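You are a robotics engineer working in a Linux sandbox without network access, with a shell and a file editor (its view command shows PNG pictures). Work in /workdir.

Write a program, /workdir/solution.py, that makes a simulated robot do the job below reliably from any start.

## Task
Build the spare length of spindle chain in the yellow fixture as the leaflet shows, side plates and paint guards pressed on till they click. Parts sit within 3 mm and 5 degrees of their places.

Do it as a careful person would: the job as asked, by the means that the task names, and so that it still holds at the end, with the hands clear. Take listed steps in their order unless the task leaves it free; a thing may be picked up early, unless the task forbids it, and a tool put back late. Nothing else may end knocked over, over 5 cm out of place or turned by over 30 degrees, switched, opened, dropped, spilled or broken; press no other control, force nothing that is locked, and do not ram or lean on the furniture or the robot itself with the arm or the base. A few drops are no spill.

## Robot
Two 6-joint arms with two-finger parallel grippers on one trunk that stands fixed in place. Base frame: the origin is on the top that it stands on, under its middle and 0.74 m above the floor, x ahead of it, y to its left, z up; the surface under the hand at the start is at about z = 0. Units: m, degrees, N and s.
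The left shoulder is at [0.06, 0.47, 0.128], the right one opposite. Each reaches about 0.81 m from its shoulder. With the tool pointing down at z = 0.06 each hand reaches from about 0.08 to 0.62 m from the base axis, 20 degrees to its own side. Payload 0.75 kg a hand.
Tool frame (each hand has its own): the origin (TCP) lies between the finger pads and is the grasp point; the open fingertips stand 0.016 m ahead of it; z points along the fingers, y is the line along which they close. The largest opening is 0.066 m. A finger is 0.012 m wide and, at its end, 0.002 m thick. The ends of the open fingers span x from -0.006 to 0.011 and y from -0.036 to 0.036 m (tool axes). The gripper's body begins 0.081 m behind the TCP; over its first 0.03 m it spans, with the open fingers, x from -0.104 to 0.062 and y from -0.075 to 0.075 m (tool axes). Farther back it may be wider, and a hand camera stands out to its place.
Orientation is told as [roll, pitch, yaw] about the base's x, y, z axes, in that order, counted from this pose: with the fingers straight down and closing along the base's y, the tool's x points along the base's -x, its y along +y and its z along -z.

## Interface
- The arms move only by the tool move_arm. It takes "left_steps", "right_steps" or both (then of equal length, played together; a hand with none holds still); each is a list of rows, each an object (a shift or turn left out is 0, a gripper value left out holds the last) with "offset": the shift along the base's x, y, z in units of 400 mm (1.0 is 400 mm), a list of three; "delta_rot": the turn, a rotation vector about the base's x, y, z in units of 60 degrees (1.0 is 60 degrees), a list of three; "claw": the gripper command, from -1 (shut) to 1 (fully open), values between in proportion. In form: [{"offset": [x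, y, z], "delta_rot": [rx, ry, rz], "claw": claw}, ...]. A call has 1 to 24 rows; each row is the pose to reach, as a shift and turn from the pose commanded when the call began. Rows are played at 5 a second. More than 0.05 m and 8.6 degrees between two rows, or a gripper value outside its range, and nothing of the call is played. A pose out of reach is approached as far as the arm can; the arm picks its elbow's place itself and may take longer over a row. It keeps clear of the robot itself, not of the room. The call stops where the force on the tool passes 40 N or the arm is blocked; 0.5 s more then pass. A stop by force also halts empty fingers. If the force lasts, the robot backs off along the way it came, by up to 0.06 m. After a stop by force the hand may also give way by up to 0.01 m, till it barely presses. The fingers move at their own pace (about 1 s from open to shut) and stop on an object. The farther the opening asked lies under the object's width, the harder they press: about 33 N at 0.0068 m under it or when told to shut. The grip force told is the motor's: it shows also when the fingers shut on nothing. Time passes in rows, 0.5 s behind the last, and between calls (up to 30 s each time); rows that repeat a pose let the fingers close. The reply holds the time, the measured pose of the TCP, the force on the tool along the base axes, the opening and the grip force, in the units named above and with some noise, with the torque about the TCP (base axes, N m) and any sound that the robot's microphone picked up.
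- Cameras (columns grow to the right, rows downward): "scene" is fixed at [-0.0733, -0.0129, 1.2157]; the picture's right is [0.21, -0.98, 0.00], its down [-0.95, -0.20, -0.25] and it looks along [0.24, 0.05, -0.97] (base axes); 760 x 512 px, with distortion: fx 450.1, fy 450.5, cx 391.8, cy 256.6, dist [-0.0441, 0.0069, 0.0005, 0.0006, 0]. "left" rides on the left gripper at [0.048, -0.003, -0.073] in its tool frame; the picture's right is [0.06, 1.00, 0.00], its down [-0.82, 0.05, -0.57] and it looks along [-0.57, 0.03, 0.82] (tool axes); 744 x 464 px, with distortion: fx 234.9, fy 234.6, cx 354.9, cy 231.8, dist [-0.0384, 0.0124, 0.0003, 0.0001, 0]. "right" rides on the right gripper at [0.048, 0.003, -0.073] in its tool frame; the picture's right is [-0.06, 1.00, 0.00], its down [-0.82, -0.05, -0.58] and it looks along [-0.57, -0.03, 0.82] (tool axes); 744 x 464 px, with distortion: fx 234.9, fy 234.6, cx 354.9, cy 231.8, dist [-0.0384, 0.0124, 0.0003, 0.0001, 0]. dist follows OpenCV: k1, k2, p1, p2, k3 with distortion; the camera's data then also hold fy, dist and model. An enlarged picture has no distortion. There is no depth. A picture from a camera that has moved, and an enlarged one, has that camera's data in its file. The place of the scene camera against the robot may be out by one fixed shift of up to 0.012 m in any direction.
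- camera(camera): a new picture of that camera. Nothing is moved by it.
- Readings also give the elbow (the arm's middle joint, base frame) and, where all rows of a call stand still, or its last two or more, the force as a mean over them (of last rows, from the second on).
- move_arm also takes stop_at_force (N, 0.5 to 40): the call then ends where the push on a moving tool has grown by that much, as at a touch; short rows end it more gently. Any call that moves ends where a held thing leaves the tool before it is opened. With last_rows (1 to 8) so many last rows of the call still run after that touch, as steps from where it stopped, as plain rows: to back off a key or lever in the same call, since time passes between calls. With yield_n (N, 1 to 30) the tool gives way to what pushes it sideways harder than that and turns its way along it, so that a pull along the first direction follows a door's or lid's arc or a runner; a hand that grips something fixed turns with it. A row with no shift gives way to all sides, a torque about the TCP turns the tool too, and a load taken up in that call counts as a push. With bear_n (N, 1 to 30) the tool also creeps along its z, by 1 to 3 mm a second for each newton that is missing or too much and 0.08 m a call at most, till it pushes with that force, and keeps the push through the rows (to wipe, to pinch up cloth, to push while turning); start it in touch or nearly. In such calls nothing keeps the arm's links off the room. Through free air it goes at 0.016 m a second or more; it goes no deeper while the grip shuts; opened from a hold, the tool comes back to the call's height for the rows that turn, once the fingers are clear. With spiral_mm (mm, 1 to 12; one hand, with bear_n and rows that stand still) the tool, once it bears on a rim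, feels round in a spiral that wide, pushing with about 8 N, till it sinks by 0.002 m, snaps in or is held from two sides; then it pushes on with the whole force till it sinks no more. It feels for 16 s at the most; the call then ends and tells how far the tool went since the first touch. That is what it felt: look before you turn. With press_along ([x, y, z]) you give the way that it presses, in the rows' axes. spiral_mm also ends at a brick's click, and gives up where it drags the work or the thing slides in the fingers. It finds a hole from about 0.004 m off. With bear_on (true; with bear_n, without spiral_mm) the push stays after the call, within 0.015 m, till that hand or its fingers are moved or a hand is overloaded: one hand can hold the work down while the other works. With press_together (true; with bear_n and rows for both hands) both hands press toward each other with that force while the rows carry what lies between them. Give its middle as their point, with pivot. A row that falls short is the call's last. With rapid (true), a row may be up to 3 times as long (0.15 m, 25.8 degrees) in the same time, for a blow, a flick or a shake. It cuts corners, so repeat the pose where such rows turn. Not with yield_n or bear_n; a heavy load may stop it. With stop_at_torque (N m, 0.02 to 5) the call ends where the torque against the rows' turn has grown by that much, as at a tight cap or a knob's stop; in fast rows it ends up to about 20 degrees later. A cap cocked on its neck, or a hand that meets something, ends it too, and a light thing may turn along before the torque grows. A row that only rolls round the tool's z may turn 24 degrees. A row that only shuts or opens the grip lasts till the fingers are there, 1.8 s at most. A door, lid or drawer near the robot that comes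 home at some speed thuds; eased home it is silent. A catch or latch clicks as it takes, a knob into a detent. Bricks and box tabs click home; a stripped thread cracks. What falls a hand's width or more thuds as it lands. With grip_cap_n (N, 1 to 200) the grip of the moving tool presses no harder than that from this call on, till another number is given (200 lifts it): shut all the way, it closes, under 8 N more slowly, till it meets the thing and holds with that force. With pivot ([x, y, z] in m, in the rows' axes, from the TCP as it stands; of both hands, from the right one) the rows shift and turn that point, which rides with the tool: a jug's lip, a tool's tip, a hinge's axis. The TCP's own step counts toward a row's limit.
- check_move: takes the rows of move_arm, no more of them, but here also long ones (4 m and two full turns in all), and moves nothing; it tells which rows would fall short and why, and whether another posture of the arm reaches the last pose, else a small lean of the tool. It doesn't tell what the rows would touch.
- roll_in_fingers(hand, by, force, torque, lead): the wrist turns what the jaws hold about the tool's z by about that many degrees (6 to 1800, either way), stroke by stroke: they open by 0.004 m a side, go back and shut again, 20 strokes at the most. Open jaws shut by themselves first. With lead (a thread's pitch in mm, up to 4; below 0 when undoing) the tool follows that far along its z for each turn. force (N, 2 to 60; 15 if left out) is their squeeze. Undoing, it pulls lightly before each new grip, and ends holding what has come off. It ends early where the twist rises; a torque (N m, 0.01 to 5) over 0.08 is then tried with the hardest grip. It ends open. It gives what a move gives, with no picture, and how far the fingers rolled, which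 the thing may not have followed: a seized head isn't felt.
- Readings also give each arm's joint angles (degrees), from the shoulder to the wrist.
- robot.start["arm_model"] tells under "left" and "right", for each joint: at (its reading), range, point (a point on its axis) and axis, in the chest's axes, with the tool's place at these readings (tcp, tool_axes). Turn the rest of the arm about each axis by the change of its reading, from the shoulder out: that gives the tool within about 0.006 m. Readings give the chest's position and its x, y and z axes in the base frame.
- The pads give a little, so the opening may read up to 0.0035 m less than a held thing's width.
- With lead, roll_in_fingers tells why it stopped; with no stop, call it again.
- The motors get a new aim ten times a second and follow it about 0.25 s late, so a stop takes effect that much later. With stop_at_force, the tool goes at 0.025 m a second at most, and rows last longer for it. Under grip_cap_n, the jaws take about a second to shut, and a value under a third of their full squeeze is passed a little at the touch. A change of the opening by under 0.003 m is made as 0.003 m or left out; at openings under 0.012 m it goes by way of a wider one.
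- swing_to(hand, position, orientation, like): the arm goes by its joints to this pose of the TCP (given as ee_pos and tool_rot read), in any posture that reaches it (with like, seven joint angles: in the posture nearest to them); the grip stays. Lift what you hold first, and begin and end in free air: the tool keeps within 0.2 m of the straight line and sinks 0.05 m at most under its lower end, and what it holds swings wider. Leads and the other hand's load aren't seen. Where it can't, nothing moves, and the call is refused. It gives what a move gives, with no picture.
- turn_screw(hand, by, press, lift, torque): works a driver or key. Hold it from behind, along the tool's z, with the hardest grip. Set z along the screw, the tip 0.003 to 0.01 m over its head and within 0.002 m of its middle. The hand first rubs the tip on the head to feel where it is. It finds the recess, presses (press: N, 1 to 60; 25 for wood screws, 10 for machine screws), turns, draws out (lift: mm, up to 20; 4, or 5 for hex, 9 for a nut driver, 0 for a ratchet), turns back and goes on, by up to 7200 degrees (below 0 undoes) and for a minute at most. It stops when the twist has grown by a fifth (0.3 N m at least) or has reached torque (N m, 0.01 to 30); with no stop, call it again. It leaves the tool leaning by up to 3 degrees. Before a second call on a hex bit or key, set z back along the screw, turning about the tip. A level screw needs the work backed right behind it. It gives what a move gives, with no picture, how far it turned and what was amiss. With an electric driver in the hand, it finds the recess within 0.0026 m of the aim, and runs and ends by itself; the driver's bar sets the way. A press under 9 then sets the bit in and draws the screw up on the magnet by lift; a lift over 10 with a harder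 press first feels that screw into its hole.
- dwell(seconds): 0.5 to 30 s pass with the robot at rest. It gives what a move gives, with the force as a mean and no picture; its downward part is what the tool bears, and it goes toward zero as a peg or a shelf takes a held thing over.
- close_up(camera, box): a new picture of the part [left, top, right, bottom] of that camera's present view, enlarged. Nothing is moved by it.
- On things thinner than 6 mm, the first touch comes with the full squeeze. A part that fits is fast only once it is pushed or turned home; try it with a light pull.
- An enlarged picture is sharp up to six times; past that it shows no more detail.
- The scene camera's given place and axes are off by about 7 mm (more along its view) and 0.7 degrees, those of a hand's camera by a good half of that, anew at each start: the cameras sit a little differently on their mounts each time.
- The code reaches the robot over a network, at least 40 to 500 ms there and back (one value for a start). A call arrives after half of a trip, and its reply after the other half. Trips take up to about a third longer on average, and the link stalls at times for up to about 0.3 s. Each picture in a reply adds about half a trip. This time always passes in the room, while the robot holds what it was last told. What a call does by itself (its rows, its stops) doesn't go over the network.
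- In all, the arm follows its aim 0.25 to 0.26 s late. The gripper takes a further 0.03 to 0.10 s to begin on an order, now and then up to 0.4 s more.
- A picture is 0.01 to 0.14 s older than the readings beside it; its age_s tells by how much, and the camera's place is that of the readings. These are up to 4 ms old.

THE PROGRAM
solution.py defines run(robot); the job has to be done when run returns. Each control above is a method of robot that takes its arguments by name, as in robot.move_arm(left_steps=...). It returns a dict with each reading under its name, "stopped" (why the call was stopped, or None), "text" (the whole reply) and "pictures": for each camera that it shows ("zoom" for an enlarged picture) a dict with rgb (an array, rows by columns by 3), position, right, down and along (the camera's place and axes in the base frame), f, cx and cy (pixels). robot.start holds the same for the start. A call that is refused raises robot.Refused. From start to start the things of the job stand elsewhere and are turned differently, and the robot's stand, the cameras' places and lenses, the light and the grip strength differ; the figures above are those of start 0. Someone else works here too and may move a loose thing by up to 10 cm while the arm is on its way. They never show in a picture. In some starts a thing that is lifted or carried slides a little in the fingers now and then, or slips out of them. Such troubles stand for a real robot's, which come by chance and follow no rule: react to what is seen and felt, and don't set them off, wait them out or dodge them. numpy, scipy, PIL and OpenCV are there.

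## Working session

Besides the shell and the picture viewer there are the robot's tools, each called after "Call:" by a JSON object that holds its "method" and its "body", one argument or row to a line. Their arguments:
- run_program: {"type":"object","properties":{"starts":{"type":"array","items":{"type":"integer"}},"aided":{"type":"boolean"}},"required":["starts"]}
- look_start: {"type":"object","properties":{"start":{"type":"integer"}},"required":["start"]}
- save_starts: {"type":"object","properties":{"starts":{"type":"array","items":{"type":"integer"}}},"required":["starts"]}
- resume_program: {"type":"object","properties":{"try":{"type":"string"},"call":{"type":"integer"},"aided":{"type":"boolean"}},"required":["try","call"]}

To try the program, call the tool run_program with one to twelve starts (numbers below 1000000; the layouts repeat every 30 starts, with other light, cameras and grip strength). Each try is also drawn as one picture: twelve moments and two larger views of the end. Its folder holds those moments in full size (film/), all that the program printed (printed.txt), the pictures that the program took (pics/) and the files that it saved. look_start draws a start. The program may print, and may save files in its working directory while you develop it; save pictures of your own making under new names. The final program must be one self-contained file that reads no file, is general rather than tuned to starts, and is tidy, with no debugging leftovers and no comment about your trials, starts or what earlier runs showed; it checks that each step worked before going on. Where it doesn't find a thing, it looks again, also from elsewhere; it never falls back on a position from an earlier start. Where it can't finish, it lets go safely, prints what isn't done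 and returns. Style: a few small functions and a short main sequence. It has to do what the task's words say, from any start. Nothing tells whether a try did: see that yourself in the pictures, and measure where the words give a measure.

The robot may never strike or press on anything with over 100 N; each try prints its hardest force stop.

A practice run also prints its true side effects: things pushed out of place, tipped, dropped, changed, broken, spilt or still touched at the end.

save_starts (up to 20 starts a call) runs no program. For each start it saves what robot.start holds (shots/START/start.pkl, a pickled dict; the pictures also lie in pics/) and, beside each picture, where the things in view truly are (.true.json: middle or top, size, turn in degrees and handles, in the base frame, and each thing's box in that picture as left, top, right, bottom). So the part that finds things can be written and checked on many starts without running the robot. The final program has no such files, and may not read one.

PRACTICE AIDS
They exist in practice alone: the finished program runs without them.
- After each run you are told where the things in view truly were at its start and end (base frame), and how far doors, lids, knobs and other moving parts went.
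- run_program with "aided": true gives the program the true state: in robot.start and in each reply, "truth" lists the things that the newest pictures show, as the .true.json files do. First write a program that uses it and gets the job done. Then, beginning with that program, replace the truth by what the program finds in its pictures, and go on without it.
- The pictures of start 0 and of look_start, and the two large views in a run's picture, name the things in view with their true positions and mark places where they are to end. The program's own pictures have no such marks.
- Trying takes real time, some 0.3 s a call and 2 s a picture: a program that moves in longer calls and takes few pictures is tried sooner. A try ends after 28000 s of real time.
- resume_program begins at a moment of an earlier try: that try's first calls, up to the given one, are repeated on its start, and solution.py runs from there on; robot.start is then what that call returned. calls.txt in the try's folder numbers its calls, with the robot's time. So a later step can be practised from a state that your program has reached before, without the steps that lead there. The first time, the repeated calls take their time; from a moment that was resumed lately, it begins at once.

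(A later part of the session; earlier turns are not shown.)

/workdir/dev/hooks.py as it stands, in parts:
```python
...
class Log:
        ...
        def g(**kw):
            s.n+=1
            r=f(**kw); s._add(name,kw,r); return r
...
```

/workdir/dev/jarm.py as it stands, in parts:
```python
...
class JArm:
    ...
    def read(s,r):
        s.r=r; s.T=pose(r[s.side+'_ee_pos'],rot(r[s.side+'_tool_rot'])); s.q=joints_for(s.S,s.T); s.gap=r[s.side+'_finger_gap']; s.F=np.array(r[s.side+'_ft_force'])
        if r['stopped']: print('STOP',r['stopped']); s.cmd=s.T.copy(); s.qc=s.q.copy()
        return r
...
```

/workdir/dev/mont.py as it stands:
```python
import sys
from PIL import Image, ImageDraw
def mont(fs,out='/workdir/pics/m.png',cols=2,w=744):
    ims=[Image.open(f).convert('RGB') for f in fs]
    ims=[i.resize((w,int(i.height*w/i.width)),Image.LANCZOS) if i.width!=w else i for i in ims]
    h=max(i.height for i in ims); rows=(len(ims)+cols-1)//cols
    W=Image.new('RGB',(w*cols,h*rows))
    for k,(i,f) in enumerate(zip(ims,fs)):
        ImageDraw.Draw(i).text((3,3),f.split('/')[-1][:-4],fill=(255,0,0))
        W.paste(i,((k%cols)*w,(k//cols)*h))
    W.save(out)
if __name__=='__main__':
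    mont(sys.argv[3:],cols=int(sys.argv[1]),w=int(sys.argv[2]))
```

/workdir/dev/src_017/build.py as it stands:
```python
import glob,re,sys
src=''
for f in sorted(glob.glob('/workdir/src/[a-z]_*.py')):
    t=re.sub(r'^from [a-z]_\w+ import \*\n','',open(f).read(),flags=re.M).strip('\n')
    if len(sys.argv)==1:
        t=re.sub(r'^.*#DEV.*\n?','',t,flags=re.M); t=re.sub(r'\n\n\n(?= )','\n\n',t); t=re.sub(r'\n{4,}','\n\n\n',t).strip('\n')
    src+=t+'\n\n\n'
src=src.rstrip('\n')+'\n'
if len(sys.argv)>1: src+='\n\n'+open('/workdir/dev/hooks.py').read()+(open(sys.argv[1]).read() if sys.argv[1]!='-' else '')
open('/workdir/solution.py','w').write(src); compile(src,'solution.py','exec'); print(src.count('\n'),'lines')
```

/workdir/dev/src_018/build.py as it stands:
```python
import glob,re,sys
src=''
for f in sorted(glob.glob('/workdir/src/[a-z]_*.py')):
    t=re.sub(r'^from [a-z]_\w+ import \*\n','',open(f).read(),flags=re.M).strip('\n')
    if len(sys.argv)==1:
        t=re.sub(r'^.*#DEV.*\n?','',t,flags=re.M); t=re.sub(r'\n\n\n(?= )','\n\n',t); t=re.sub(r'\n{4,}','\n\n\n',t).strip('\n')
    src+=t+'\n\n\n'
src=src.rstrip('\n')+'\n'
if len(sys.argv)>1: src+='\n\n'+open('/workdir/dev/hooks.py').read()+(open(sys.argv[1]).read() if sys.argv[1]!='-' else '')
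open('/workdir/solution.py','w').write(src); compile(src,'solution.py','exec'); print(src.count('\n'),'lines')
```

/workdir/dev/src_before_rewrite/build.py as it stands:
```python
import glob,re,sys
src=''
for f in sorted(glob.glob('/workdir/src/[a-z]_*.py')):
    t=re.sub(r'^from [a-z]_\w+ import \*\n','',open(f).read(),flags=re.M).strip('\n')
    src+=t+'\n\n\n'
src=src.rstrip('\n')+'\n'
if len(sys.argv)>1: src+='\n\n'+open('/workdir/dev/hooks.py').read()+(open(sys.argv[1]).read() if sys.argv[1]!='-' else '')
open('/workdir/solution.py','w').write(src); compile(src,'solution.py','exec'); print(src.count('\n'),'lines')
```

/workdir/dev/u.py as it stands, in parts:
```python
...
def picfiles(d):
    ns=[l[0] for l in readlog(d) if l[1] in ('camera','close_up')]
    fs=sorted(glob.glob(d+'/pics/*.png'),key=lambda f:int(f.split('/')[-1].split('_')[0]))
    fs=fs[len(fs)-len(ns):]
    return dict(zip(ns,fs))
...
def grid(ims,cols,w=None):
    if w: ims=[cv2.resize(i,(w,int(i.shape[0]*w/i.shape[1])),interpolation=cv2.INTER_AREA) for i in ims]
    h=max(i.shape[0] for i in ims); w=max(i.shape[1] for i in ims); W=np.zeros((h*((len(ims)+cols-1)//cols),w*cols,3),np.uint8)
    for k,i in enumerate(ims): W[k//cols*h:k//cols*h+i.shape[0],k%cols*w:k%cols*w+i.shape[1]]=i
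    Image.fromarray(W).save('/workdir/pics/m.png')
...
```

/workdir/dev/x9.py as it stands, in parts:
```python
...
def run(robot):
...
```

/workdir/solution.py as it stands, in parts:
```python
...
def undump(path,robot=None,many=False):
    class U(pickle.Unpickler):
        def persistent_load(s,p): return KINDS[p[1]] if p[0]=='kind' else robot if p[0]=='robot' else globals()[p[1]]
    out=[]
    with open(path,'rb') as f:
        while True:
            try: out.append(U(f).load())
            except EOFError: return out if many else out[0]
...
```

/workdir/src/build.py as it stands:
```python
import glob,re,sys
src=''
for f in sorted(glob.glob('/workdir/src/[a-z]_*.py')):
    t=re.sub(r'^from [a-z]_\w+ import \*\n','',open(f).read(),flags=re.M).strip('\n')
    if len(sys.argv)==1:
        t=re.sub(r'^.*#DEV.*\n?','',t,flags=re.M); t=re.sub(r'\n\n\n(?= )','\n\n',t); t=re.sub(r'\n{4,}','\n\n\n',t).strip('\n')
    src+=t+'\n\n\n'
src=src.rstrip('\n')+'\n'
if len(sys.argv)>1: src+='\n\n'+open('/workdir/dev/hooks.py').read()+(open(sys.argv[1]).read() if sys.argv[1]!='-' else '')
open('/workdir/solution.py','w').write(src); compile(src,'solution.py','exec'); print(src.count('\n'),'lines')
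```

Call:
{"method": "run_program", "body": {
  "starts": [2,15,1,13,37,40]
}}

```text
start 2: the program ran to its end; ended at 491 s after 262 calls; force stops 0; side effects: ch pins2 is still touched; picture: runs/019_start2/film.png
truly, at the start (base frame, m): pin link middle [0.337, 0.09, 0.023], turned 30.0 degrees; pin link middle [0.289, 0.205, 0.023], turned -126.0 degrees; pin link middle [0.125, 0.056, 0.023], turned -54.0 degrees; roller link middle [0.399, 0.117, 0.009], turned 95.0 degrees; roller link middle [0.141, -0.015, 0.009], turned -147.0 degrees; roller link middle [0.268, 0.331, 0.009], turned 130.0 degrees; roller link middle [0.089, 0.231, 0.009], turned -146.0 degrees; black spindle middle [0.436, -0.016, 0.077], turned 80.0 degrees; silver spindle middle [0.403, -0.213, 0.089], turned 80.0 degrees; black spindle middle [0.428, -0.065, 0.077], turned 80.0 degrees; black spindle middle [0.42, -0.114, 0.077], turned 80.0 degrees; silver spindle middle [0.395, -0.262, 0.089], turned 80.0 degrees; black spindle middle [0.411, -0.163, 0.077], turned 80.0 degrees; side plate middle [0.182, -0.222, 0.022], turned -97.0 degrees; side plate middle [0.228, -0.228, 0.022], turned -97.0 degrees; side plate middle [0.273, -0.233, 0.022], turned -97.0 degrees
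truly, at the end (base frame, m): pin link middle [0.337, 0.09, 0.023], turned 30.0 degrees; pin link middle [0.289, 0.205, 0.023], turned -126.0 degrees; pin link middle [0.256, 0.066, 0.078], turned -91.0 degrees; roller link middle [0.399, 0.117, 0.009], turned 95.0 degrees; roller link middle [0.141, -0.015, 0.009], turned -147.0 degrees; roller link middle [0.268, 0.331, 0.009], turned 130.0 degrees; roller link middle [0.089, 0.231, 0.009], turned -146.0 degrees; black spindle middle [0.436, -0.016, 0.077], turned 80.0 degrees; silver spindle middle [0.403, -0.213, 0.089], turned 80.0 degrees; black spindle middle [0.428, -0.065, 0.077], turned 80.0 degrees; black spindle middle [0.42, -0.114, 0.077], turned 80.0 degrees; silver spindle middle [0.395, -0.262, 0.089], turned 80.0 degrees; black spindle middle [0.411, -0.163, 0.077], turned 80.0 degrees; side plate middle [0.182, -0.222, 0.022], turned -97.0 degrees; side plate middle [0.228, -0.228, 0.022], turned -97.0 degrees; side plate middle [0.273, -0.233, 0.022], turned -97.0 degrees

start 15: the program ran to its end; ended at 517 s after 247 calls; force stops 0; side effects: ch pins2 is still touched; picture: runs/019_start15/film.png
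truly, at the start (base frame, m): pin link middle [0.434, 0.369, 0.023], turned 110.0 degrees; pin link middle [0.353, 0.06, 0.023], turned 89.0 degrees; pin link middle [0.157, 0.016, 0.023], turned 108.0 degrees; roller link middle [0.239, 0.224, 0.009], turned -170.0 degrees; roller link middle [0.151, 0.113, 0.009], turned -58.0 degrees; roller link middle [0.341, 0.207, 0.009], turned 61.0 degrees; roller link middle [0.426, 0.076, 0.009], turned 163.0 degrees; black spindle middle [0.442, 0.007, 0.077], turned 92.0 degrees; silver spindle middle [0.448, -0.193, 0.089], turned 92.0 degrees; black spindle middle [0.444, -0.043, 0.077], turned 92.0 degrees; black spindle middle [0.445, -0.093, 0.077], turned 92.0 degrees; silver spindle middle [0.449, -0.242, 0.089], turned 92.0 degrees; black spindle middle [0.447, -0.143, 0.077], turned 92.0 degrees; side plate middle [0.167, -0.232, 0.022], turned -104.0 degrees; side plate middle [0.211, -0.243, 0.022], turned -104.0 degrees; side plate middle [0.256, -0.254, 0.022], turned -104.0 degrees
truly, at the end (base frame, m): pin link middle [0.434, 0.369, 0.023], turned 110.0 degrees; pin link middle [0.353, 0.06, 0.023], turned 89.0 degrees; pin link middle [0.258, -0.011, 0.083], turned 90.0 degrees; roller link middle [0.239, 0.224, 0.009], turned -170.0 degrees; roller link middle [0.151, 0.113, 0.009], turned -58.0 degrees; roller link middle [0.341, 0.207, 0.009], turned 61.0 degrees; roller link middle [0.426, 0.076, 0.009], turned 163.0 degrees; black spindle middle [0.442, 0.007, 0.077], turned 92.0 degrees; silver spindle middle [0.448, -0.193, 0.089], turned 92.0 degrees; black spindle middle [0.444, -0.043, 0.077], turned 92.0 degrees; black spindle middle [0.445, -0.093, 0.077], turned 92.0 degrees;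 silver spindle middle [0.449, -0.242, 0.089], turned 92.0 degrees; black spindle middle [0.447, -0.143, 0.077], turned 92.0 degrees; side plate middle [0.167, -0.232, 0.022], turned -104.0 degrees; side plate middle [0.211, -0.243, 0.022], turned -104.0 degrees; side plate middle [0.256, -0.254, 0.022], turned -104.0 degrees

start 1: the program ran to its end; ended at 417 s after 230 calls; force stops 0; side effects: ch pins0 is still touched; picture: runs/019_start1/film.png
truly, at the start (base frame, m): pin link middle [0.17, 0.048, 0.023], turned 111.0 degrees; pin link middle [0.318, 0.362, 0.023], turned -31.0 degrees; pin link middle [0.234, 0.355, 0.023], turned -151.0 degrees; roller link middle [0.346, 0.277, 0.009], turned -34.0 degrees; roller link middle [0.142, 0.147, 0.009], turned -113.0 degrees; roller link middle [0.335, 0.434, 0.009], turned 89.0 degrees; roller link middle [0.38, 0.372, 0.009], turned 62.0 degrees; black spindle middle [0.388, 0.148, 0.077], turned 88.0 degrees; silver spindle middle [0.381, -0.052, 0.089], turned 88.0 degrees; black spindle middle [0.386, 0.098, 0.077], turned 88.0 degrees; black spindle middle [0.384, 0.048, 0.077], turned 88.0 degrees; silver spindle middle [0.379, -0.102, 0.089], turned 88.0 degrees; black spindle middle [0.382, -0.002, 0.077], turned 88.0 degrees; side plate middle [0.181, -0.129, 0.022], turned -82.0 degrees; side plate middle [0.227, -0.122, 0.022], turned -82.0 degrees; side plate middle [0.272, -0.115, 0.022], turned -82.0 degrees
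truly, at the end (base frame, m): pin link middle [0.259, 0.162, 0.083], turned 90.0 degrees; pin link middle [0.318, 0.362, 0.023], turned -31.0 degrees; pin link middle [0.234, 0.355, 0.023], turned -151.0 degrees; roller link middle [0.346, 0.277, 0.009], turned -34.0 degrees; roller link middle [0.142, 0.147, 0.009], turned -113.0 degrees; roller link middle [0.335, 0.434, 0.009], turned 89.0 degrees; roller link middle [0.38, 0.372, 0.009], turned 62.0 degrees; black spindle middle [0.388, 0.148, 0.077], turned 88.0 degrees; silver spindle middle [0.381, -0.052, 0.089], turned 88.0 degrees; black spindle middle [0.386, 0.098, 0.077], turned 88.0 degrees; black spindle middle [0.384, 0.048, 0.077], turned 88.0 degrees; silver spindle middle [0.379, -0.102, 0.089], turned 88.0 degrees; black spindle middle [0.382, -0.002, 0.077], turned 88.0 degrees; side plate middle [0.181, -0.129, 0.022], turned -82.0 degrees; side plate middle [0.227, -0.122, 0.022], turned -82.0 degrees; side plate middle [0.272, -0.115, 0.022], turned -82.0 degrees

start 13: the program ran to its end; ended at 512 s after 265 calls; force stops 0; side effects: ch pins0 is still touched; picture: runs/019_start13/film.png
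truly, at the start (base frame, m): pin link middle [0.161, -0.08, 0.023], turned -98.0 degrees; pin link middle [0.173, 0.307, 0.023], turned 118.0 degrees; pin link middle [0.389, 0.101, 0.023], turned -171.0 degrees; roller link middle [0.432, 0.053, 0.009], turned 33.0 degrees; roller link middle [0.357, -0.014, 0.009], turned 113.0 degrees; roller link middle [0.165, 0.168, 0.009], turned -148.0 degrees; roller link middle [0.324, 0.187, 0.009], turned -167.0 degrees; black spindle middle [0.436, -0.023, 0.077], turned 90.0 degrees; silver spindle middle [0.434, -0.223, 0.089], turned 90.0 degrees; black spindle middle [0.435, -0.073, 0.077], turned 90.0 degrees; black spindle middle [0.435, -0.123, 0.077], turned 90.0 degrees; silver spindle middle [0.434, -0.273, 0.089], turned 90.0 degrees; black spindle middle [0.434, -0.173, 0.077], turned 90.0 degrees; side plate middle [0.249, -0.247, 0.022], turned -93.0 degrees; side plate middle [0.295, -0.249, 0.022], turned -93.0 degrees; side plate middle [0.341, -0.252, 0.022], turned -93.0 degrees
truly, at the end (base frame, m): pin link middle [0.26, -0.007, 0.082], turned 90.0 degrees; pin link middle [0.173, 0.307, 0.023], turned 118.0 degrees; pin link middle [0.389, 0.101, 0.023], turned -171.0 degrees; roller link middle [0.432, 0.053, 0.009], turned 33.0 degrees; roller link middle [0.357, -0.014, 0.009], turned 113.0 degrees; roller link middle [0.165, 0.168, 0.009], turned -148.0 degrees; roller link middle [0.324, 0.187, 0.009], turned -167.0 degrees; black spindle middle [0.436, -0.023, 0.077], turned 90.0 degrees; silver spindle middle [0.434, -0.223, 0.089], turned 90.0 degrees; black spindle middle [0.435, -0.073, 0.077], turned 90.0 degrees; black spindle middle [0.435, -0.123, 0.077], turned 90.0 degrees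; silver spindle middle [0.434, -0.273, 0.089], turned 90.0 degrees; black spindle middle [0.434, -0.173, 0.077], turned 90.0 degrees; side plate middle [0.249, -0.247, 0.022], turned -93.0 degrees; side plate middle [0.295, -0.249, 0.022], turned -93.0 degrees; side plate middle [0.341, -0.252, 0.022], turned -93.0 degrees

start 37: the program ran to its end; ended at 392 s after 225 calls; force stops 0; side effects: ch pins2 is still touched; picture: runs/019_start37/film.png
truly, at the start (base frame, m): pin link middle [0.093, 0.023, 0.023], turned -151.0 degrees; pin link middle [0.319, 0.041, 0.023], turned 73.0 degrees; pin link middle [0.132, 0.092, 0.023], turned -167.0 degrees; roller link middle [0.414, 0.133, 0.009], turned -105.0 degrees; roller link middle [0.452, -0.163, 0.009], turned -160.0 degrees; roller link middle [0.433, 0.22, 0.009], turned -96.0 degrees; roller link middle [0.427, 0.06, 0.009], turned -28.0 degrees; black spindle middle [0.379, -0.029, 0.077], turned 91.0 degrees; silver spindle middle [0.382, -0.229, 0.089], turned 91.0 degrees; black spindle middle [0.38, -0.079, 0.077], turned 91.0 degrees; black spindle middle [0.381, -0.129, 0.077], turned 91.0 degrees; silver spindle middle [0.383, -0.279, 0.089], turned 91.0 degrees; black spindle middle [0.382, -0.179, 0.077], turned 91.0 degrees; side plate middle [0.219, -0.215, 0.022], turned -121.0 degrees; side plate middle [0.258, -0.238, 0.022], turned -121.0 degrees; side plate middle [0.298, -0.262, 0.022], turned -121.0 degrees
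truly, at the end (base frame, m): pin link middle [0.093, 0.023, 0.023], turned -151.0 degrees; pin link middle [0.319, 0.041, 0.023], turned 73.0 degrees; pin link middle [0.258, 0.06, 0.084], turned -91.0 degrees; roller link middle [0.414, 0.133, 0.009], turned -105.0 degrees; roller link middle [0.452, -0.163, 0.009], turned -160.0 degrees; roller link middle [0.433, 0.22, 0.009], turned -96.0 degrees; roller link middle [0.427, 0.06, 0.009], turned -28.0 degrees; black spindle middle [0.379, -0.029, 0.077], turned 91.0 degrees; silver spindle middle [0.382, -0.229, 0.089], turned 91.0 degrees; black spindle middle [0.38, -0.079, 0.077], turned 91.0 degrees; black spindle middle [0.381, -0.129, 0.077], turned 91.0 degrees; silver spindle middle [0.383, -0.279, 0.089], turned 91.0 degrees; black spindle middle [0.382, -0.179, 0.077], turned 91.0 degrees; side plate middle [0.219, -0.215, 0.022], turned -121.0 degrees; side plate middle [0.258, -0.238, 0.022], turned -121.0 degrees; side plate middle [0.298, -0.262, 0.022], turned -121.0 degrees

start 40: the program ran to its end; ended at 479 s after 247 calls; force stops 0; side effects: ch pins0 is still touched; picture: runs/019_start40/film.png
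truly, at the start (base frame, m): pin link middle [0.157, -0.107, 0.023], turned 10.0 degrees; pin link middle [0.325, 0.192, 0.023], turned -128.0 degrees; pin link middle [0.014, 0.127, 0.023], turned 131.0 degrees; roller link middle [0.117, 0.118, 0.009], turned 26.0 degrees; roller link middle [0.391, 0.154, 0.009], turned -138.0 degrees; roller link middle [0.092, 0.053, 0.009], turned -20.0 degrees; roller link middle [0.338, -0.085, 0.009], turned 147.0 degrees; black spindle middle [0.415, 0.017, 0.077], turned 93.0 degrees; silver spindle middle [0.426, -0.183, 0.089], turned 93.0 degrees; black spindle middle [0.417, -0.033, 0.077], turned 93.0 degrees; black spindle middle [0.42, -0.083, 0.077], turned 93.0 degrees; silver spindle middle [0.429, -0.233, 0.089], turned 93.0 degrees; black spindle middle [0.423, -0.133, 0.077], turned 93.0 degrees; side plate middle [0.255, -0.255, 0.022], turned -94.0 degrees; side plate middle [0.301, -0.258, 0.022], turned -94.0 degrees; side plate middle [0.346, -0.262, 0.022], turned -94.0 degrees
truly, at the end (base frame, m): pin link middle [0.259, -0.008, 0.08], turned 90.0 degrees; pin link middle [0.325, 0.192, 0.023], turned -128.0 degrees; pin link middle [0.014, 0.127, 0.023], turned 131.0 degrees; roller link middle [0.117, 0.118, 0.009], turned 26.0 degrees; roller link middle [0.391, 0.154, 0.009], turned -138.0 degrees; roller link middle [0.092, 0.053, 0.009], turned -20.0 degrees; roller link middle [0.338, -0.085, 0.009], turned 147.0 degrees; black spindle middle [0.415, 0.017, 0.077], turned 93.0 degrees; silver spindle middle [0.426, -0.183, 0.089], turned 93.0 degrees; black spindle middle [0.417, -0.033, 0.077], turned 93.0 degrees; black spindle middle [0.42, -0.083, 0.077], turned 93.0 degrees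; silver spindle middle [0.429, -0.233, 0.089], turned 93.0 degrees; black spindle middle [0.423, -0.133, 0.077], turned 93.0 degrees; side plate middle [0.255, -0.255, 0.022], turned -94.0 degrees; side plate middle [0.346, -0.262, 0.022], turned -94.0 degrees; paint guard middle [0.183, 0.138, 0.01], turned -53.0 degrees
```

```bash
cd /workdir && cat > dev/t44.py <<'E'
import glob,re,sys,numpy as np
np.set_printoptions(linewidth=200,suppress=True,precision=1)
num=lambda l,k: np.array(re.search(' '+k+r'=\[(.*?)\]',l).group(1).split(),float)
R=[]
for d in sorted(glob.glob(f'/workdir/runs/{sys.argv[1]}_start*')):
    for l in open(d+'/notes.txt'):
        if 'RESULT' in l:
            w=l.split(); R.append(dict(s=d.split('start')[1],n=w[0],v=int(w[3]),side=w[4],u=w[5],h=w[6][0],**{k:num(l,k) for k in 'err heel F read seen F2 slid'.split()}))
for v in sorted({r['v'] for r in R}):
    for e in (0,1):
        a=[r for r in R if r['v']==v and r['err'].any()==e]
        if a: print(v,'err',e,len(a),'ok',sum(r['seen'][2]<1.7 for r in a),np.sort([r['seen'][2] for r in a]),'heel mean',np.mean([r['heel'] for r in a],0),'sd',np.std([r['heel'] for r in a],0))
for r in R:
    if r['seen'][2]>=1.7: print(r['s'],r['n'],'v',r['v'],r['side'],r['u'],r['h'],'err',r['err'][:2]*(int(r['side']),1),'heel',r['heel'],'Fz',r['F'][2],'seen',r['seen']*(int(r['side']),1,1,1,int(r['side']),1),r['F2'][2])
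print('slid',np.abs([r['slid'] for r in R]).mean(0),np.abs([r['slid'] for r in R]).max(0))
E
python3 dev/t44.py 019
```

```text
0 err 0 12 ok 2 [0.1 0.2 2.7 3.3 3.4 3.5 3.5 3.5 3.6 3.7 3.7 4.1] heel mean [-0.3 -0.5  1.8] sd [0.9 0.9 1.1]
0 err 1 24 ok 13 [0.1 0.1 0.1 0.2 0.2 0.3 0.3 0.4 0.4 0.5 0.5 0.7 1.3 1.8 2.8 3.2 3.4 3.4 3.5 3.6 3.9 4.1 4.4 4.5] heel mean [-0.1 -0.5  1.6] sd [0.9 1.2 1. ]
1 err 0 12 ok 5 [-0.   0.1  0.3  0.4  0.6  3.1  3.4  3.4  3.5  3.8  4.3  4.5] heel mean [-0.3 -0.7  1.4] sd [0.8 1.  1.1]
1 err 1 24 ok 14 [-0.  -0.   0.2  0.2  0.3  0.3  0.3  0.4  0.5  0.5  0.5  0.5  0.6  0.7  2.2  3.3  3.4  3.5  3.5  3.6  4.3  4.5  4.5  4.9] heel mean [-0.  -0.7  1.1] sd [0.8 1.3 1.1]
2 err 0 12 ok 4 [-0.1  0.1  0.3  0.8  2.8  3.3  3.4  3.6  3.7  3.8  4.3  4.7] heel mean [-0.3 -0.7  2.3] sd [1.  1.  0.7]
2 err 1 24 ok 10 [-0.1 -0.1  0.1  0.1  0.1  0.2  0.2  0.3  0.4  0.5  2.4  2.4  3.1  3.2  3.3  3.4  3.4  3.5  3.5  3.6  3.8  4.1  4.5  7.2] heel mean [ 0.3 -0.2  2. ] sd [1.  1.2 1.1]
3 err 0 12 ok 1 [0.1 2.1 3.  3.  3.2 3.6 3.6 3.6 3.9 4.2 4.4 4.5] heel mean [-0.5 -0.5  1.8] sd [1.  1.  1.2]
3 err 1 24 ok 10 [0.  0.1 0.1 0.1 0.2 0.2 0.4 0.4 0.4 0.5 2.3 2.9 3.1 3.6 3.6 3.7 3.8 4.  4.4 4.4 4.4 4.5 4.5 4.9] heel mean [-0.2 -0.6  1.7] sd [0.8 1.2 1.3]
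1 45 v 0 1 -70 l err [0. 0.] heel [0.3 0.3 0.6] Fz -1.5 seen [-0.7  0.7  3.3  2.2  0.5  0.4] 4.4
1 63 v 2 1 -70 l err [-0. -0.] heel [1.5 0.3 2.5] Fz -0.7 seen [0.9 0.1 2.8 1.6 0.  0.8] 3.6
1 70 v 3 1 -70 l err [ 0. -0.] heel [0.8 0.1 2.7] Fz -1.1 seen [1.6 0.4 3.  2.2 0.1 0.6] 4.8
1 77 v 0 1 -70 l err [-1.   0.6] heel [0.8 0.2 1.4] Fz -2.2 seen [-1.2  0.7  3.2  2.3  0.9  0.7] 3.0
1 84 v 1 1 -70 l err [1.  0.6] heel [ 0.2 -0.   0.9] Fz -1.6 seen [1.5 0.7 3.3 2.4 0.4 0.6] 4.3
1 98 v 3 1 -70 l err [1.  0.6] heel [1.  0.4 2.6] Fz 0.4 seen [2.7 0.1 2.9 1.8 0.4 0.9] 2.9
1 228 v 3 1 70 l err [1.  0.6] heel [0.3 1.4 2.7] Fz -0.8 seen [0.5 1.2 3.1 1.5 0.3 0.5] 9.8
13 55 v 1 -1 70 r err [-0.  0.] heel [0.1 0.2 0.5] Fz -2.6 seen [ 2.9  0.2  3.4  1.6  0.3 -0.5] 3.3
13 76 v 3 -1 70 r err [-0.  0.] heel [-0.5  0.7  0.1] Fz -3.5 seen [ 2.7  0.3  3.6  1.6  0.5 -0.7] 3.3
13 109 v 2 -1 70 r err [1.  0.6] heel [-0.   0.5 -0.1] Fz -1.9 seen [ 2.4  0.2  3.3  1.6  0.3 -0.6] 7.0
13 123 v 0 -1 70 r err [-1.   0.6] heel [0.2 0.5 1.2] Fz -0.4 seen [-0.3  0.3  2.8  1.7  0.2 -0.5] 1.3
13 131 v 1 -1 70 r err [-1.  -0.6] heel [ 0.2 -0.3  0.7] Fz -2.0 seen [-0.6  0.2  3.4  1.7  0.5 -0.6] 3.0
13 151 v 3 -1 70 r err [1.  0.6] heel [-0.2  0.3  0.2] Fz -3.3 seen [2.6 0.1 3.6 1.9 0.6 0. ] 3.8
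13 166 v 0 -1 -1 r err [0. 0.] heel [-1.9 -1.6  3.3] Fz -2.6 seen [-1.7 -1.4  4.1  0.6  0.9 -0.2] 6.1
13 173 v 1 -1 -1 r err [ 0. -0.] heel [-1.5 -2.   3.2] Fz -2.1 seen [-1.8 -1.5  4.3  0.9  0.9 -0.3] 3.3
13 180 v 2 -1 -1 r err [ 0. -0.] heel [-1.6 -1.9  3.3] Fz -2.5 seen [-1.7 -1.4  4.3  1.   0.6 -0.4] 4.4
13 187 v 3 -1 -1 r err [-0. -0.] heel [-1.8 -1.6  3.4] Fz -3.0 seen [-1.8 -1.4  4.4  1.2  0.6 -0.3] 6.9
13 196 v 0 -1 -1 r err [-1.   0.6] heel [-1.7 -1.7  3.1] Fz -1.0 seen [-1.9 -1.8  4.1  0.8  0.4 -0.5] 4.9
13 203 v 1 -1 -1 r err [1.  0.6] heel [-1.5 -1.7  3.2] Fz -3.7 seen [-1.8 -1.6  4.5  1.   0.9 -0.5] 5.4
13 211 v 2 -1 -1 r err [-1.   0.6] heel [-2.  -1.9  3.4] Fz -3.2 seen [ 2.3 -1.4  7.2  1.4 -0.1 -0.5] 8.8
13 220 v 3 -1 -1 r err [-1.  -0.6] heel [-1.7 -1.9  3.2] Fz -2.1 seen [-1.9 -1.6  4.5  1.2  0.6 -0.5] 4.5
13 230 v 0 1 -1 r err [ 1.  -0.6] heel [ 0.5 -2.6  3.1] Fz 3.1 seen [ 2.8 -3.1  4.4  0.  -0.9 -0.1] 2.2
13 242 v 1 1 -1 r err [1.  0.6] heel [ 0.2 -2.5  3.4] Fz 5.5 seen [ 2.7 -1.7  4.5  1.2 -0.6  0.1] 3.1
13 250 v 2 1 -1 r err [ 1.  -0.6] heel [ 0.7 -2.6  3.3] Fz 4.1 seen [ 2.8 -2.8  4.1  0.1 -0.3 -0.1] 1.1
13 263 v 3 1 -1 r err [-1.  -0.6] heel [ 0.  -2.6  3. ] Fz 1.2 seen [ 2.8 -3.2  4.4  0.2 -0.6  0.3] 1.8
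15 44 v 0 1 70 r err [-0. -0.] heel [-0.5 -0.4  0.2] Fz -3.2 seen [ 1.7  1.4  3.5  1.9  0.2 -0.1] 2.8
15 51 v 1 1 70 r err [0. 0.] heel [ 0.5 -0.5  0.8] Fz -1.9 seen [ 1.6  1.3  3.5  2.1  0.  -0.3] 3.8
15 58 v 2 1 70 r err [0. 0.] heel [-0.3 -0.3  2. ] Fz -1.3 seen [ 1.2  1.3  3.3  1.9 -0.2  0.1] 3.1
15 69 v 3 1 70 r err [0. 0.] heel [-0.8 -0.5  0.4] Fz -3.1 seen [ 1.   1.4  3.6  2.1  0.3 -0. ] 2.1
15 84 v 1 1 70 r err [1.  0.6] heel [ 0.4 -0.4  0.4] Fz -1.9 seen [ 1.5  1.2  3.6  1.8  0.5 -0.6] 3.7
15 105 v 3 1 70 r err [1.  0.6] heel [ 0.  -0.8  2.8] Fz -0.9 seen [ 1.5  1.3  3.6  1.7  0.2 -0.2] 3.9
15 114 v 0 1 70 r err [1.  0.6] heel [-0.2 -0.4  1.5] Fz -1.8 seen [1.9 1.4 3.6 1.9 0.6 0.2] 4.6
15 121 v 1 1 70 r err [ 1.  -0.6] heel [ 0.4 -0.5  0.7] Fz -1.6 seen [ 1.3  1.2  3.5  1.8  0.3 -0.6] 1.5
15 155 v 0 1 -2 r err [-0.  0.] heel [-1.6 -0.4  2.8] Fz -1.1 seen [ 0.1  1.4  3.5  1.8 -0.1  0.1] 4.5
15 164 v 1 1 -2 r err [-0. -0.] heel [-1.6 -0.7  2.5] Fz -2.0 seen [-0.9  1.3  3.8  2.1  0.4 -0.2] 7.4
15 174 v 2 1 -2 r err [-0. -0.] heel [-1.9 -0.4  2.3] Fz -1.6 seen [0.3 1.3 3.8 2.3 0.3 0.1] 8.1
15 181 v 3 1 -2 r err [ 0. -0.] heel [-2.9 -0.4  2.3] Fz -3.3 seen [-0.4  1.3  4.2  2.2  0.8 -0. ] 8.9
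15 188 v 0 1 -2 r err [1.  0.6] heel [-2.1 -0.7  2.6] Fz -1.2 seen [1.7 1.4 3.9 2.  0.3 0.3] 7.7
15 202 v 2 1 -2 r err [1.  0.6] heel [2.8 0.7 3.2] Fz 0.3 seen [ 1.9  1.2  3.6  2.  -0.1 -0.4] 5.8
15 209 v 3 1 -2 r err [ 1.  -0.6] heel [ 2.  -0.8  4. ] Fz 1.9 seen [ 2.5  1.2  3.7  2.1  0.1 -0.3] 6.0
15 236 v 2 -1 -2 r err [-1.  -0.6] heel [1.7 0.3 2.8] Fz -0.7 seen [ 2.5  0.6  3.1  5.4 -0.6  1.5] 4.8
15 245 v 3 1 -2 r err [-1.  -0.6] heel [ 0.7 -0.6  3. ] Fz -1.2 seen [-0.4  0.9  4.9  2.1  1.1  0.2] 6.1
2 46 v 0 -1 0 l err [-0.  0.] heel [-0.  -0.6  1.6] Fz -1.7 seen [ 1.3  1.3  3.6  2.   0.3 -0.3] 5.6
2 64 v 2 -1 0 l err [ 0. -0.] heel [ 0.2 -0.4  2.3] Fz -0.9 seen [ 0.8  1.3  3.6  1.7  0.4 -0.2] 7.3
2 71 v 3 -1 0 l err [-0. -0.] heel [-0.6  0.5  0.6] Fz -2.2 seen [-0.5  1.   2.1  1.8  0.   0.2] 0.0
2 105 v 2 -1 0 l err [1.  0.6] heel [ 0.6 -0.4  2.6] Fz -1.1 seen [ 1.8  1.3  3.8  1.8  0.2 -0.1] 4.1
2 141 v 2 1 0 l err [-1.   0.6] heel [1.3 0.9 4.1] Fz -0.7 seen [ 2.2  0.9  3.4  1.8 -0.5 -0.5] 0.2
2 159 v 0 -1 71 l err [ 0. -0.] heel [-0.6 -0.   2.3] Fz -1.4 seen [ 1.   1.6  3.5  2.1  0.  -0.1] 8.8
2 175 v 2 -1 71 l err [0. 0.] heel [-0.8 -0.4  2.4] Fz -0.9 seen [ 1.   1.6  3.7  1.8  0.1 -0.1] 5.6
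2 183 v 3 -1 71 l err [-0. -0.] heel [-0.3 -0.5  3.6] Fz -1.0 seen [ 0.9  1.6  3.6  1.9  0.1 -0.1] 5.9
2 191 v 0 -1 71 l err [-1.  -0.6] heel [-0.9 -0.3  2. ] Fz -0.7 seen [-0.3  0.9  3.5  1.9 -0.1 -0.1] 6.6
2 206 v 2 -1 71 l err [-1.   0.6] heel [-0.7  0.1  2. ] Fz -1.8 seen [-0.3  1.7  3.5  1.9  0.3 -0.2] 6.8
2 214 v 3 -1 71 l err [-1.  -0.6] heel [ 0.3 -0.6  2.9] Fz 1.1 seen [0.5 1.5 4.  2.8 0.8 0.2] 6.4
37 46 v 0 1 0 l err [0. 0.] heel [-0.5 -0.7  2.2] Fz -3.0 seen [-0.3 -0.5  2.7  0.4  0.1  1.3] 3.6
37 56 v 1 1 0 l err [-0.  0.] heel [-0.1 -0.5  1.8] Fz -1.8 seen [-0.8 -0.2  3.1  1.   0.5  0.5] 4.1
37 63 v 2 1 0 l err [-0. -0.] heel [-0.3 -0.7  2. ] Fz -2.1 seen [-1.1 -0.2  3.4  1.2  0.4  0.5] 2.0
37 70 v 3 1 0 l err [ 0. -0.] heel [-0.1 -0.7  2.3] Fz -2.6 seen [-0.4 -0.4  3.   0.5  0.3  1.1] 4.4
37 77 v 0 1 0 l err [-1.   0.6] heel [-0.2 -0.6  2.2] Fz -0.6 seen [-0.8 -0.6  3.4  1.1  0.4  0.8] 2.6
37 84 v 1 1 0 l err [1.  0.6] heel [-0.4 -0.   2.3] Fz -2.2 seen [-0.4 -0.2  3.5  1.   0.6  0.3] 2.0
37 92 v 2 1 0 l err [-1.   0.6] heel [-0.2  0.1  2.9] Fz -1.0 seen [-1.2 -1.2  3.2  0.1  0.3  1.2] 3.4
37 99 v 3 1 0 l err [1.  0.6] heel [-0.6 -0.   0.9] Fz -2.9 seen [ 0.8  0.1  4.5  1.7 -0.6  0. ] 5.7
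37 107 v 0 -1 0 l err [1.  0.6] heel [ 0.8 -0.1  2.5] Fz 1.7 seen [ 1.  -0.8  1.8  0.6  0.6 -0.7] 0.7
37 114 v 1 -1 0 l err [ 1.  -0.6] heel [ 1.2 -0.9  2.3] Fz 0.5 seen [ 1.2 -0.7  2.2  0.9  0.3 -0.9] 0.9
37 122 v 2 -1 0 l err [1.  0.6] heel [0.9 0.3 1. ] Fz -0.1 seen [ 1.1 -0.5  2.4  0.8 -0.2 -0.5] 1.9
37 130 v 3 1 0 l err [1.  0.6] heel [-0.5 -0.   1.8] Fz -4.6 seen [-0.6  0.2  2.3  1.7  0.1 -0.2] 2.5
37 144 v 0 -1 69 l err [ 0. -0.] heel [ 0.7 -1.8  1.5] Fz -1.9 seen [ 1.1  0.   3.7  1.8 -0.3  0.2] 6.7
37 165 v 3 -1 69 l err [-0. -0.] heel [ 0.7 -1.8  2. ] Fz -0.7 seen [1.2 0.  3.9 2.2 0.1 0.2] 6.8
40 47 v 0 -1 70 r err [ 0. -0.] heel [1.5 0.2 3.1] Fz 0.5 seen [-0.7  0.3  3.4  1.6  0.6 -0.5] 1.6
40 54 v 1 -1 70 r err [-0.  0.] heel [0.2 0.2 1.3] Fz -1.8 seen [ 1.1  0.2  3.4  1.9  0.5 -0.4] 2.9
40 70 v 3 -1 70 r err [-0.  0.] heel [0.5 0.2 2.4] Fz -1.3 seen [-1.1  0.2  3.2  1.3  0.9 -0.5] 0.8
40 93 v 2 -1 70 r err [1.  0.6] heel [0.5 0.1 1.9] Fz -2.1 seen [ 1.2  0.4  3.5  1.6  0.6 -0.2] 3.4
40 107 v 0 -1 70 r err [-1.   0.6] heel [-0.1  0.4  0.2] Fz -3.8 seen [-1.1  0.5  3.4  1.6  0.9 -0.3] 2.3
40 124 v 2 -1 70 r err [-1.   0.6] heel [ 0.2 -0.1  1.7] Fz -0.8 seen [-0.2  0.5  2.4  1.7  0.4 -0.5] -0.3
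40 132 v 3 -1 70 r err [1.  0.6] heel [-0.8 -0.2  1.6] Fz -4.1 seen [ 1.1  0.3  4.4  2.1  1.5 -0.5] 3.0
40 144 v 0 -1 -1 r err [0. 0.] heel [-1.4 -2.3  2.3] Fz -2.1 seen [ 0.4 -2.4  3.7  0.3  0.8  0.3] 2.3
40 151 v 1 -1 -1 r err [ 0. -0.] heel [-1.5 -2.9  3.3] Fz -2.2 seen [-1.5 -3.   4.5  1.   0.8 -0.8] 4.7
40 160 v 2 -1 -1 r err [ 0. -0.] heel [-1.6 -2.9  3.3] Fz -1.6 seen [-1.6 -3.   4.7  1.2  0.8 -0.3] 4.9
40 169 v 3 -1 -1 r err [-0. -0.] heel [-1.3 -2.5  1.6] Fz -3.9 seen [ 0.6 -1.4  4.5  1.9  0.5  0.1] 6.4
40 183 v 1 -1 -1 r err [1.  0.6] heel [-1.4 -2.9  2.5] Fz -3.5 seen [-1.5 -2.7  4.3  0.4  1.2 -0.3] 1.5
40 190 v 2 -1 -1 r err [-1.   0.6] heel [-1.5 -3.1  3.5] Fz -1.9 seen [-1.7 -3.1  4.5  0.9  0.6 -0.6] 8.1
40 197 v 3 -1 -1 r err [-1.  -0.6] heel [-1.2 -3.6  3.5] Fz -3.4 seen [-2.  -2.8  4.4  1.   0.4  0. ] 4.1
40 209 v 0 1 -1 r err [ 1.  -0.6] heel [ 0.5 -3.6  3.6] Fz 3.1 seen [ 2.6 -4.2  4.5  0.2 -0.9  0.2] 3.4
40 225 v 1 1 -1 r err [1.  0.6] heel [-0.4 -5.3  3. ] Fz 8.8 seen [ 2.5 -4.   4.9  2.7 -0.9 -0.2] 5.7
40 236 v 2 1 -1 r err [ 1.  -0.6] heel [ 0.3 -3.   2.9] Fz 2.1 seen [ 2.4 -3.2  3.4  0.4 -0.1 -0.3] 3.7
40 245 v 3 1 -1 r err [-1.  -0.6] heel [ 0.9 -3.1  2.7] Fz 1.0 seen [ 1.9 -2.5  3.8  1.3 -0.3  0.5] 3.0
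slid [0.3 0.6 0.4 1.  0.1 0.2] [1.1 2.1 3.  4.7 0.7 2.3]
```

```bash
cd /workdir && rm -f pics/m.png && python3 dev/mont.py 2 744 runs/019_start15/o0044.jpg runs/019_start13/o0166.jpg runs/019_start2/o0159.jpg runs/019_start1/o0045.jpg; grep RESULT runs/019_start15/notes.txt | sed -n '5,6p;11,12p' | cut -c1-230
```

```text
77 165s RESULT 0 1 70 right err=[1.0 0.6 0.0] heel=[-0.2 0.4 0.5] F=[1.1 9.9 -2.1] read=[-0.3 0.5 0.4 -0.2 0.3 -0.4] seen=[0.6 0.3 0.3 0.3 0.1 -0.2] F2=[-2.5 -5.2 2.4] slid=[-0.3 -0.1 0.4 0.2 -0.1 0.1]
84 178s RESULT 1 1 70 right err=[1.0 0.6 0.0] heel=[0.4 -0.4 0.4] F=[2.3 7.3 -1.9] read=[0.9 0.5 3.3 0.0 0.4 -0.4] seen=[1.5 1.2 3.6 1.8 0.5 -0.6] F2=[-2.0 -4.9 3.7] slid=[-0.0 0.5 0.7 1.6 0.0 -0.1]
132 282s RESULT 2 1 70 right err=[1.0 0.6 0.0] heel=[-0.2 0.3 1.0] F=[2.3 7.4 -2.8] read=[-0.5 0.3 1.1 -0.3 0.4 -0.2] seen=[0.6 0.5 0.1 0.4 -0.1 -0.1] F2=[-2.2 -5.6 1.5] slid=[-0.2 0.3 -0.3 0.4 -0.4 -0.0]
143 306s RESULT 3 1 70 right err=[-1.0 0.6 0.0] heel=[-0.6 -0.3 1.2] F=[1.5 7.1 -1.7] read=[-1.0 0.7 1.2 -0.0 0.3 -0.2] seen=[0.3 0.6 0.1 0.3 0.1 -0.2] F2=[-1.5 -4.5 1.7] slid=[-0.5 -0.1 0.1 -0.1 -0.3 -0.2]
```

View /workdir/pics/m.png

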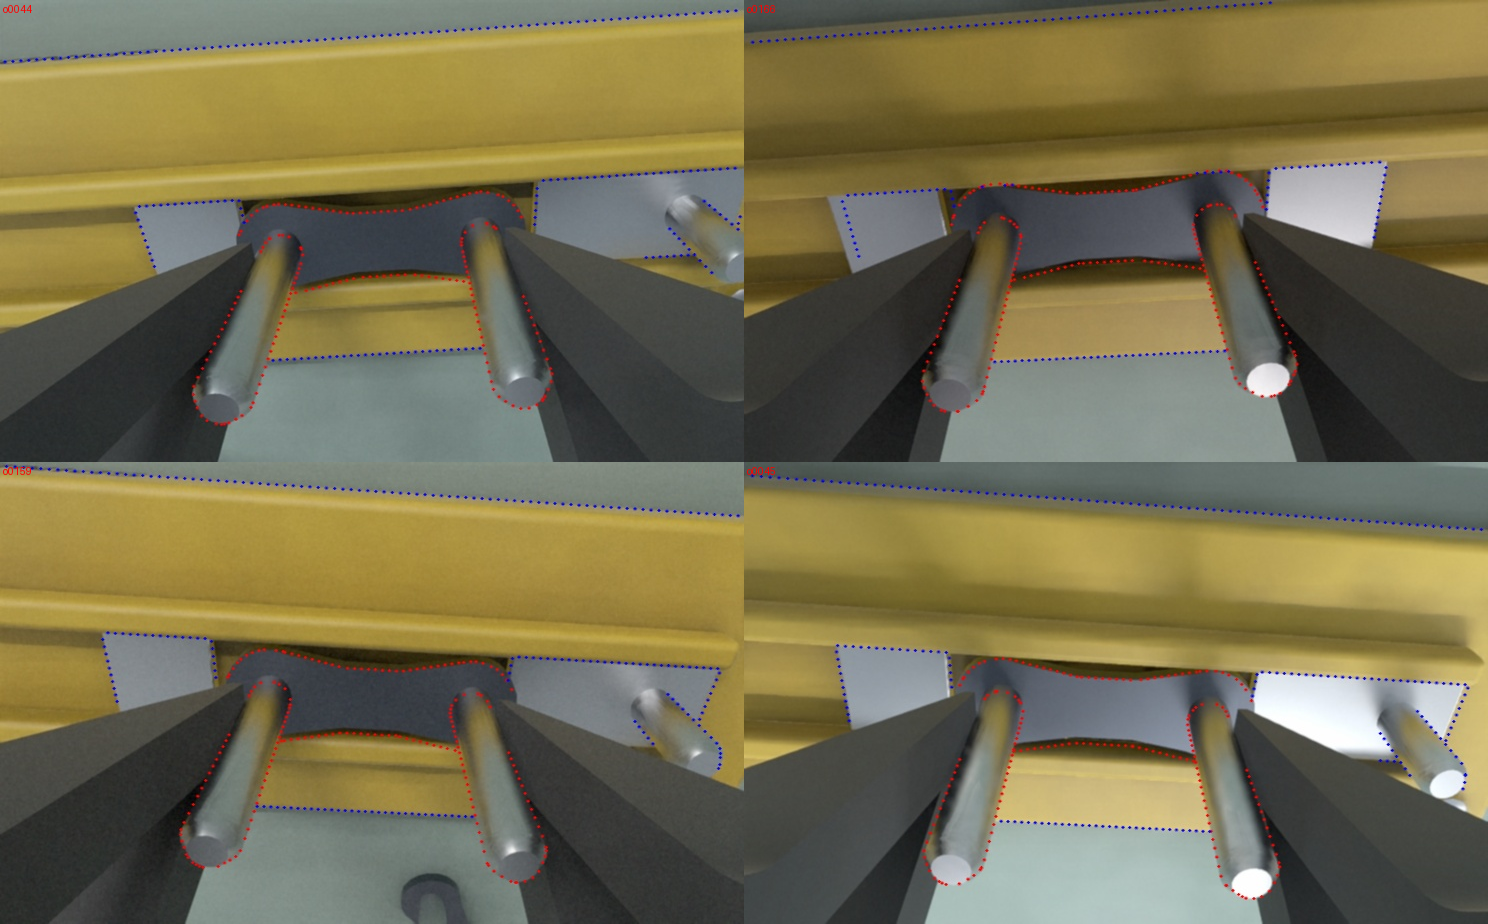

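```bash
cd /workdir && rm -f pics/m.png && awk '$1>=54 && $1<=150' runs/018_start2/notes.txt | grep -B1 RETRY | grep measure | awk '{print $1}' | tr '\n' ' '; python3 - <<'E'
import re,subprocess
def fails(d,a,b):
    L=open(d+'/notes.txt').read().split('\n'); return [d+'/o%04d.jpg'%int(l.split()[0]) for l in L if 'RETRY' in l and a<=int(l.split()[0])<=b]
f=fails('runs/018_start2',54,150); g=fails('runs/018_start15',49,130)
subprocess.run(['python3','dev/mont.py','2','744',f[0],f[-1],g[1],g[2]])
E
```

```text
71 84 99 116 127 135 147 
```

View /workdir/pics/m.png

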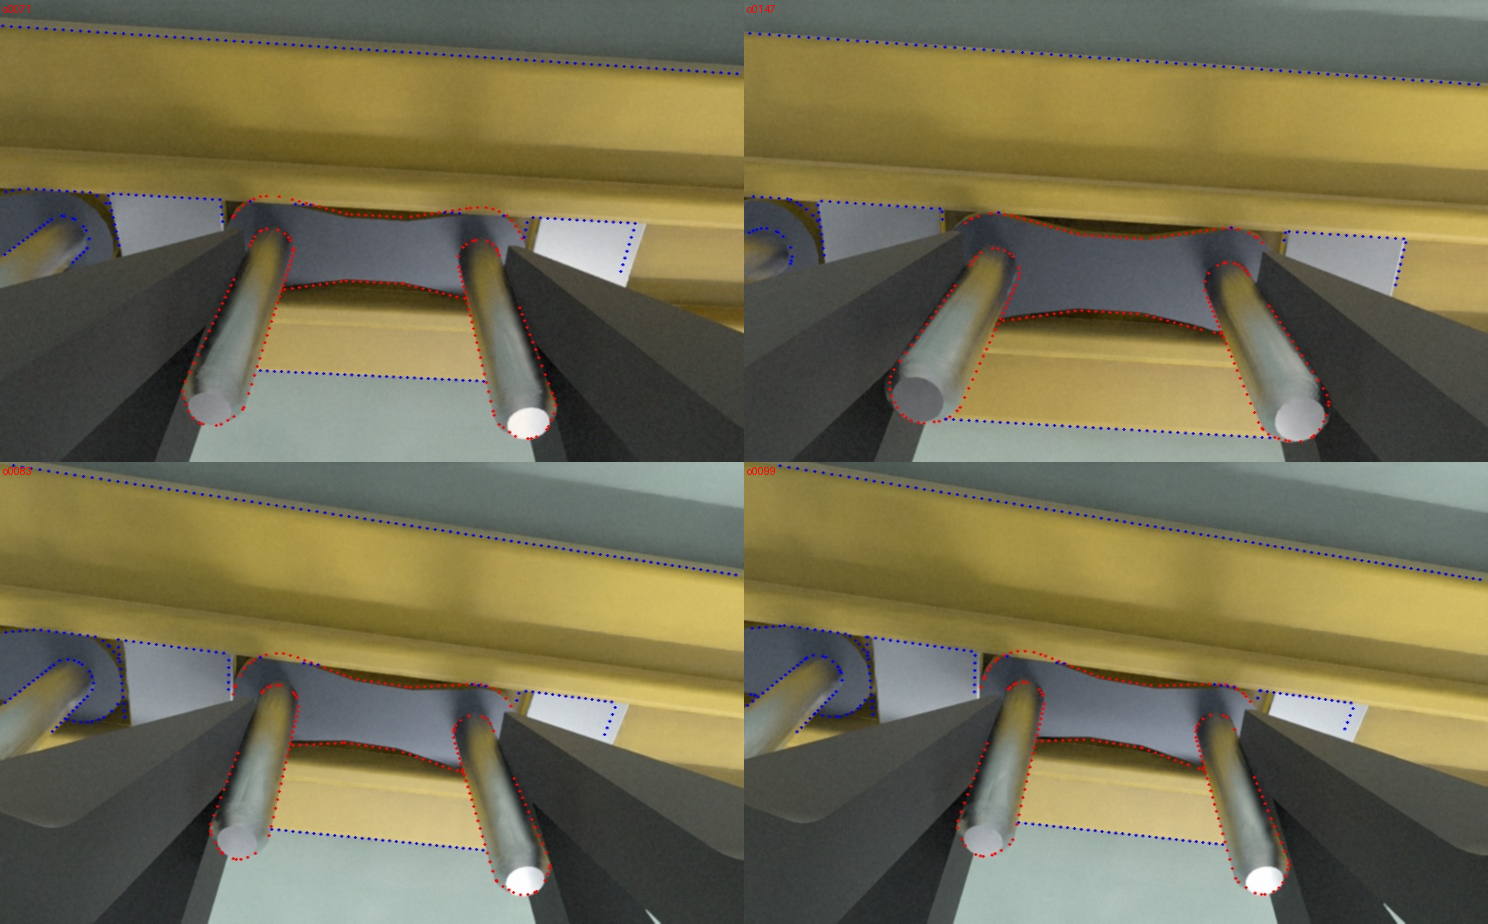

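```bash
cd /workdir && python3 src/build.py - >/dev/null && cd dev && cat > t45.py <<'E'
from rec import *
from solution import *
import u
# rectified strips of the fixture, plane z=12 of the fixture, from seated-link pictures
out=[]
for run,st,n in [('018',2,147),('018',15,83),('019',13,166),('019',15,77),('018',7,None),('018',10,None)]:
    d=f'/workdir/runs/{run}_start{st}'; V={v.n:(v,items) for v,items in undump(d+'/views.pkl',many=True)}; P=u.picfiles(d)
    if n is None: n=[int(l.split()[0]) for l in open(d+'/notes.txt') if ' measure ' in l][2]
    im=np.array(Image.open(P[n]).convert('RGB')); out.append((255*(im[:300,:500]/255)**.7).astype(np.uint8))
u.grid([cv2.resize(i,None,fx=1.2,fy=1.2,interpolation=cv2.INTER_CUBIC) for i in out],3)
E
rm -f ../pics/m.png; python3 t45.py
```

```text
(no output)
```

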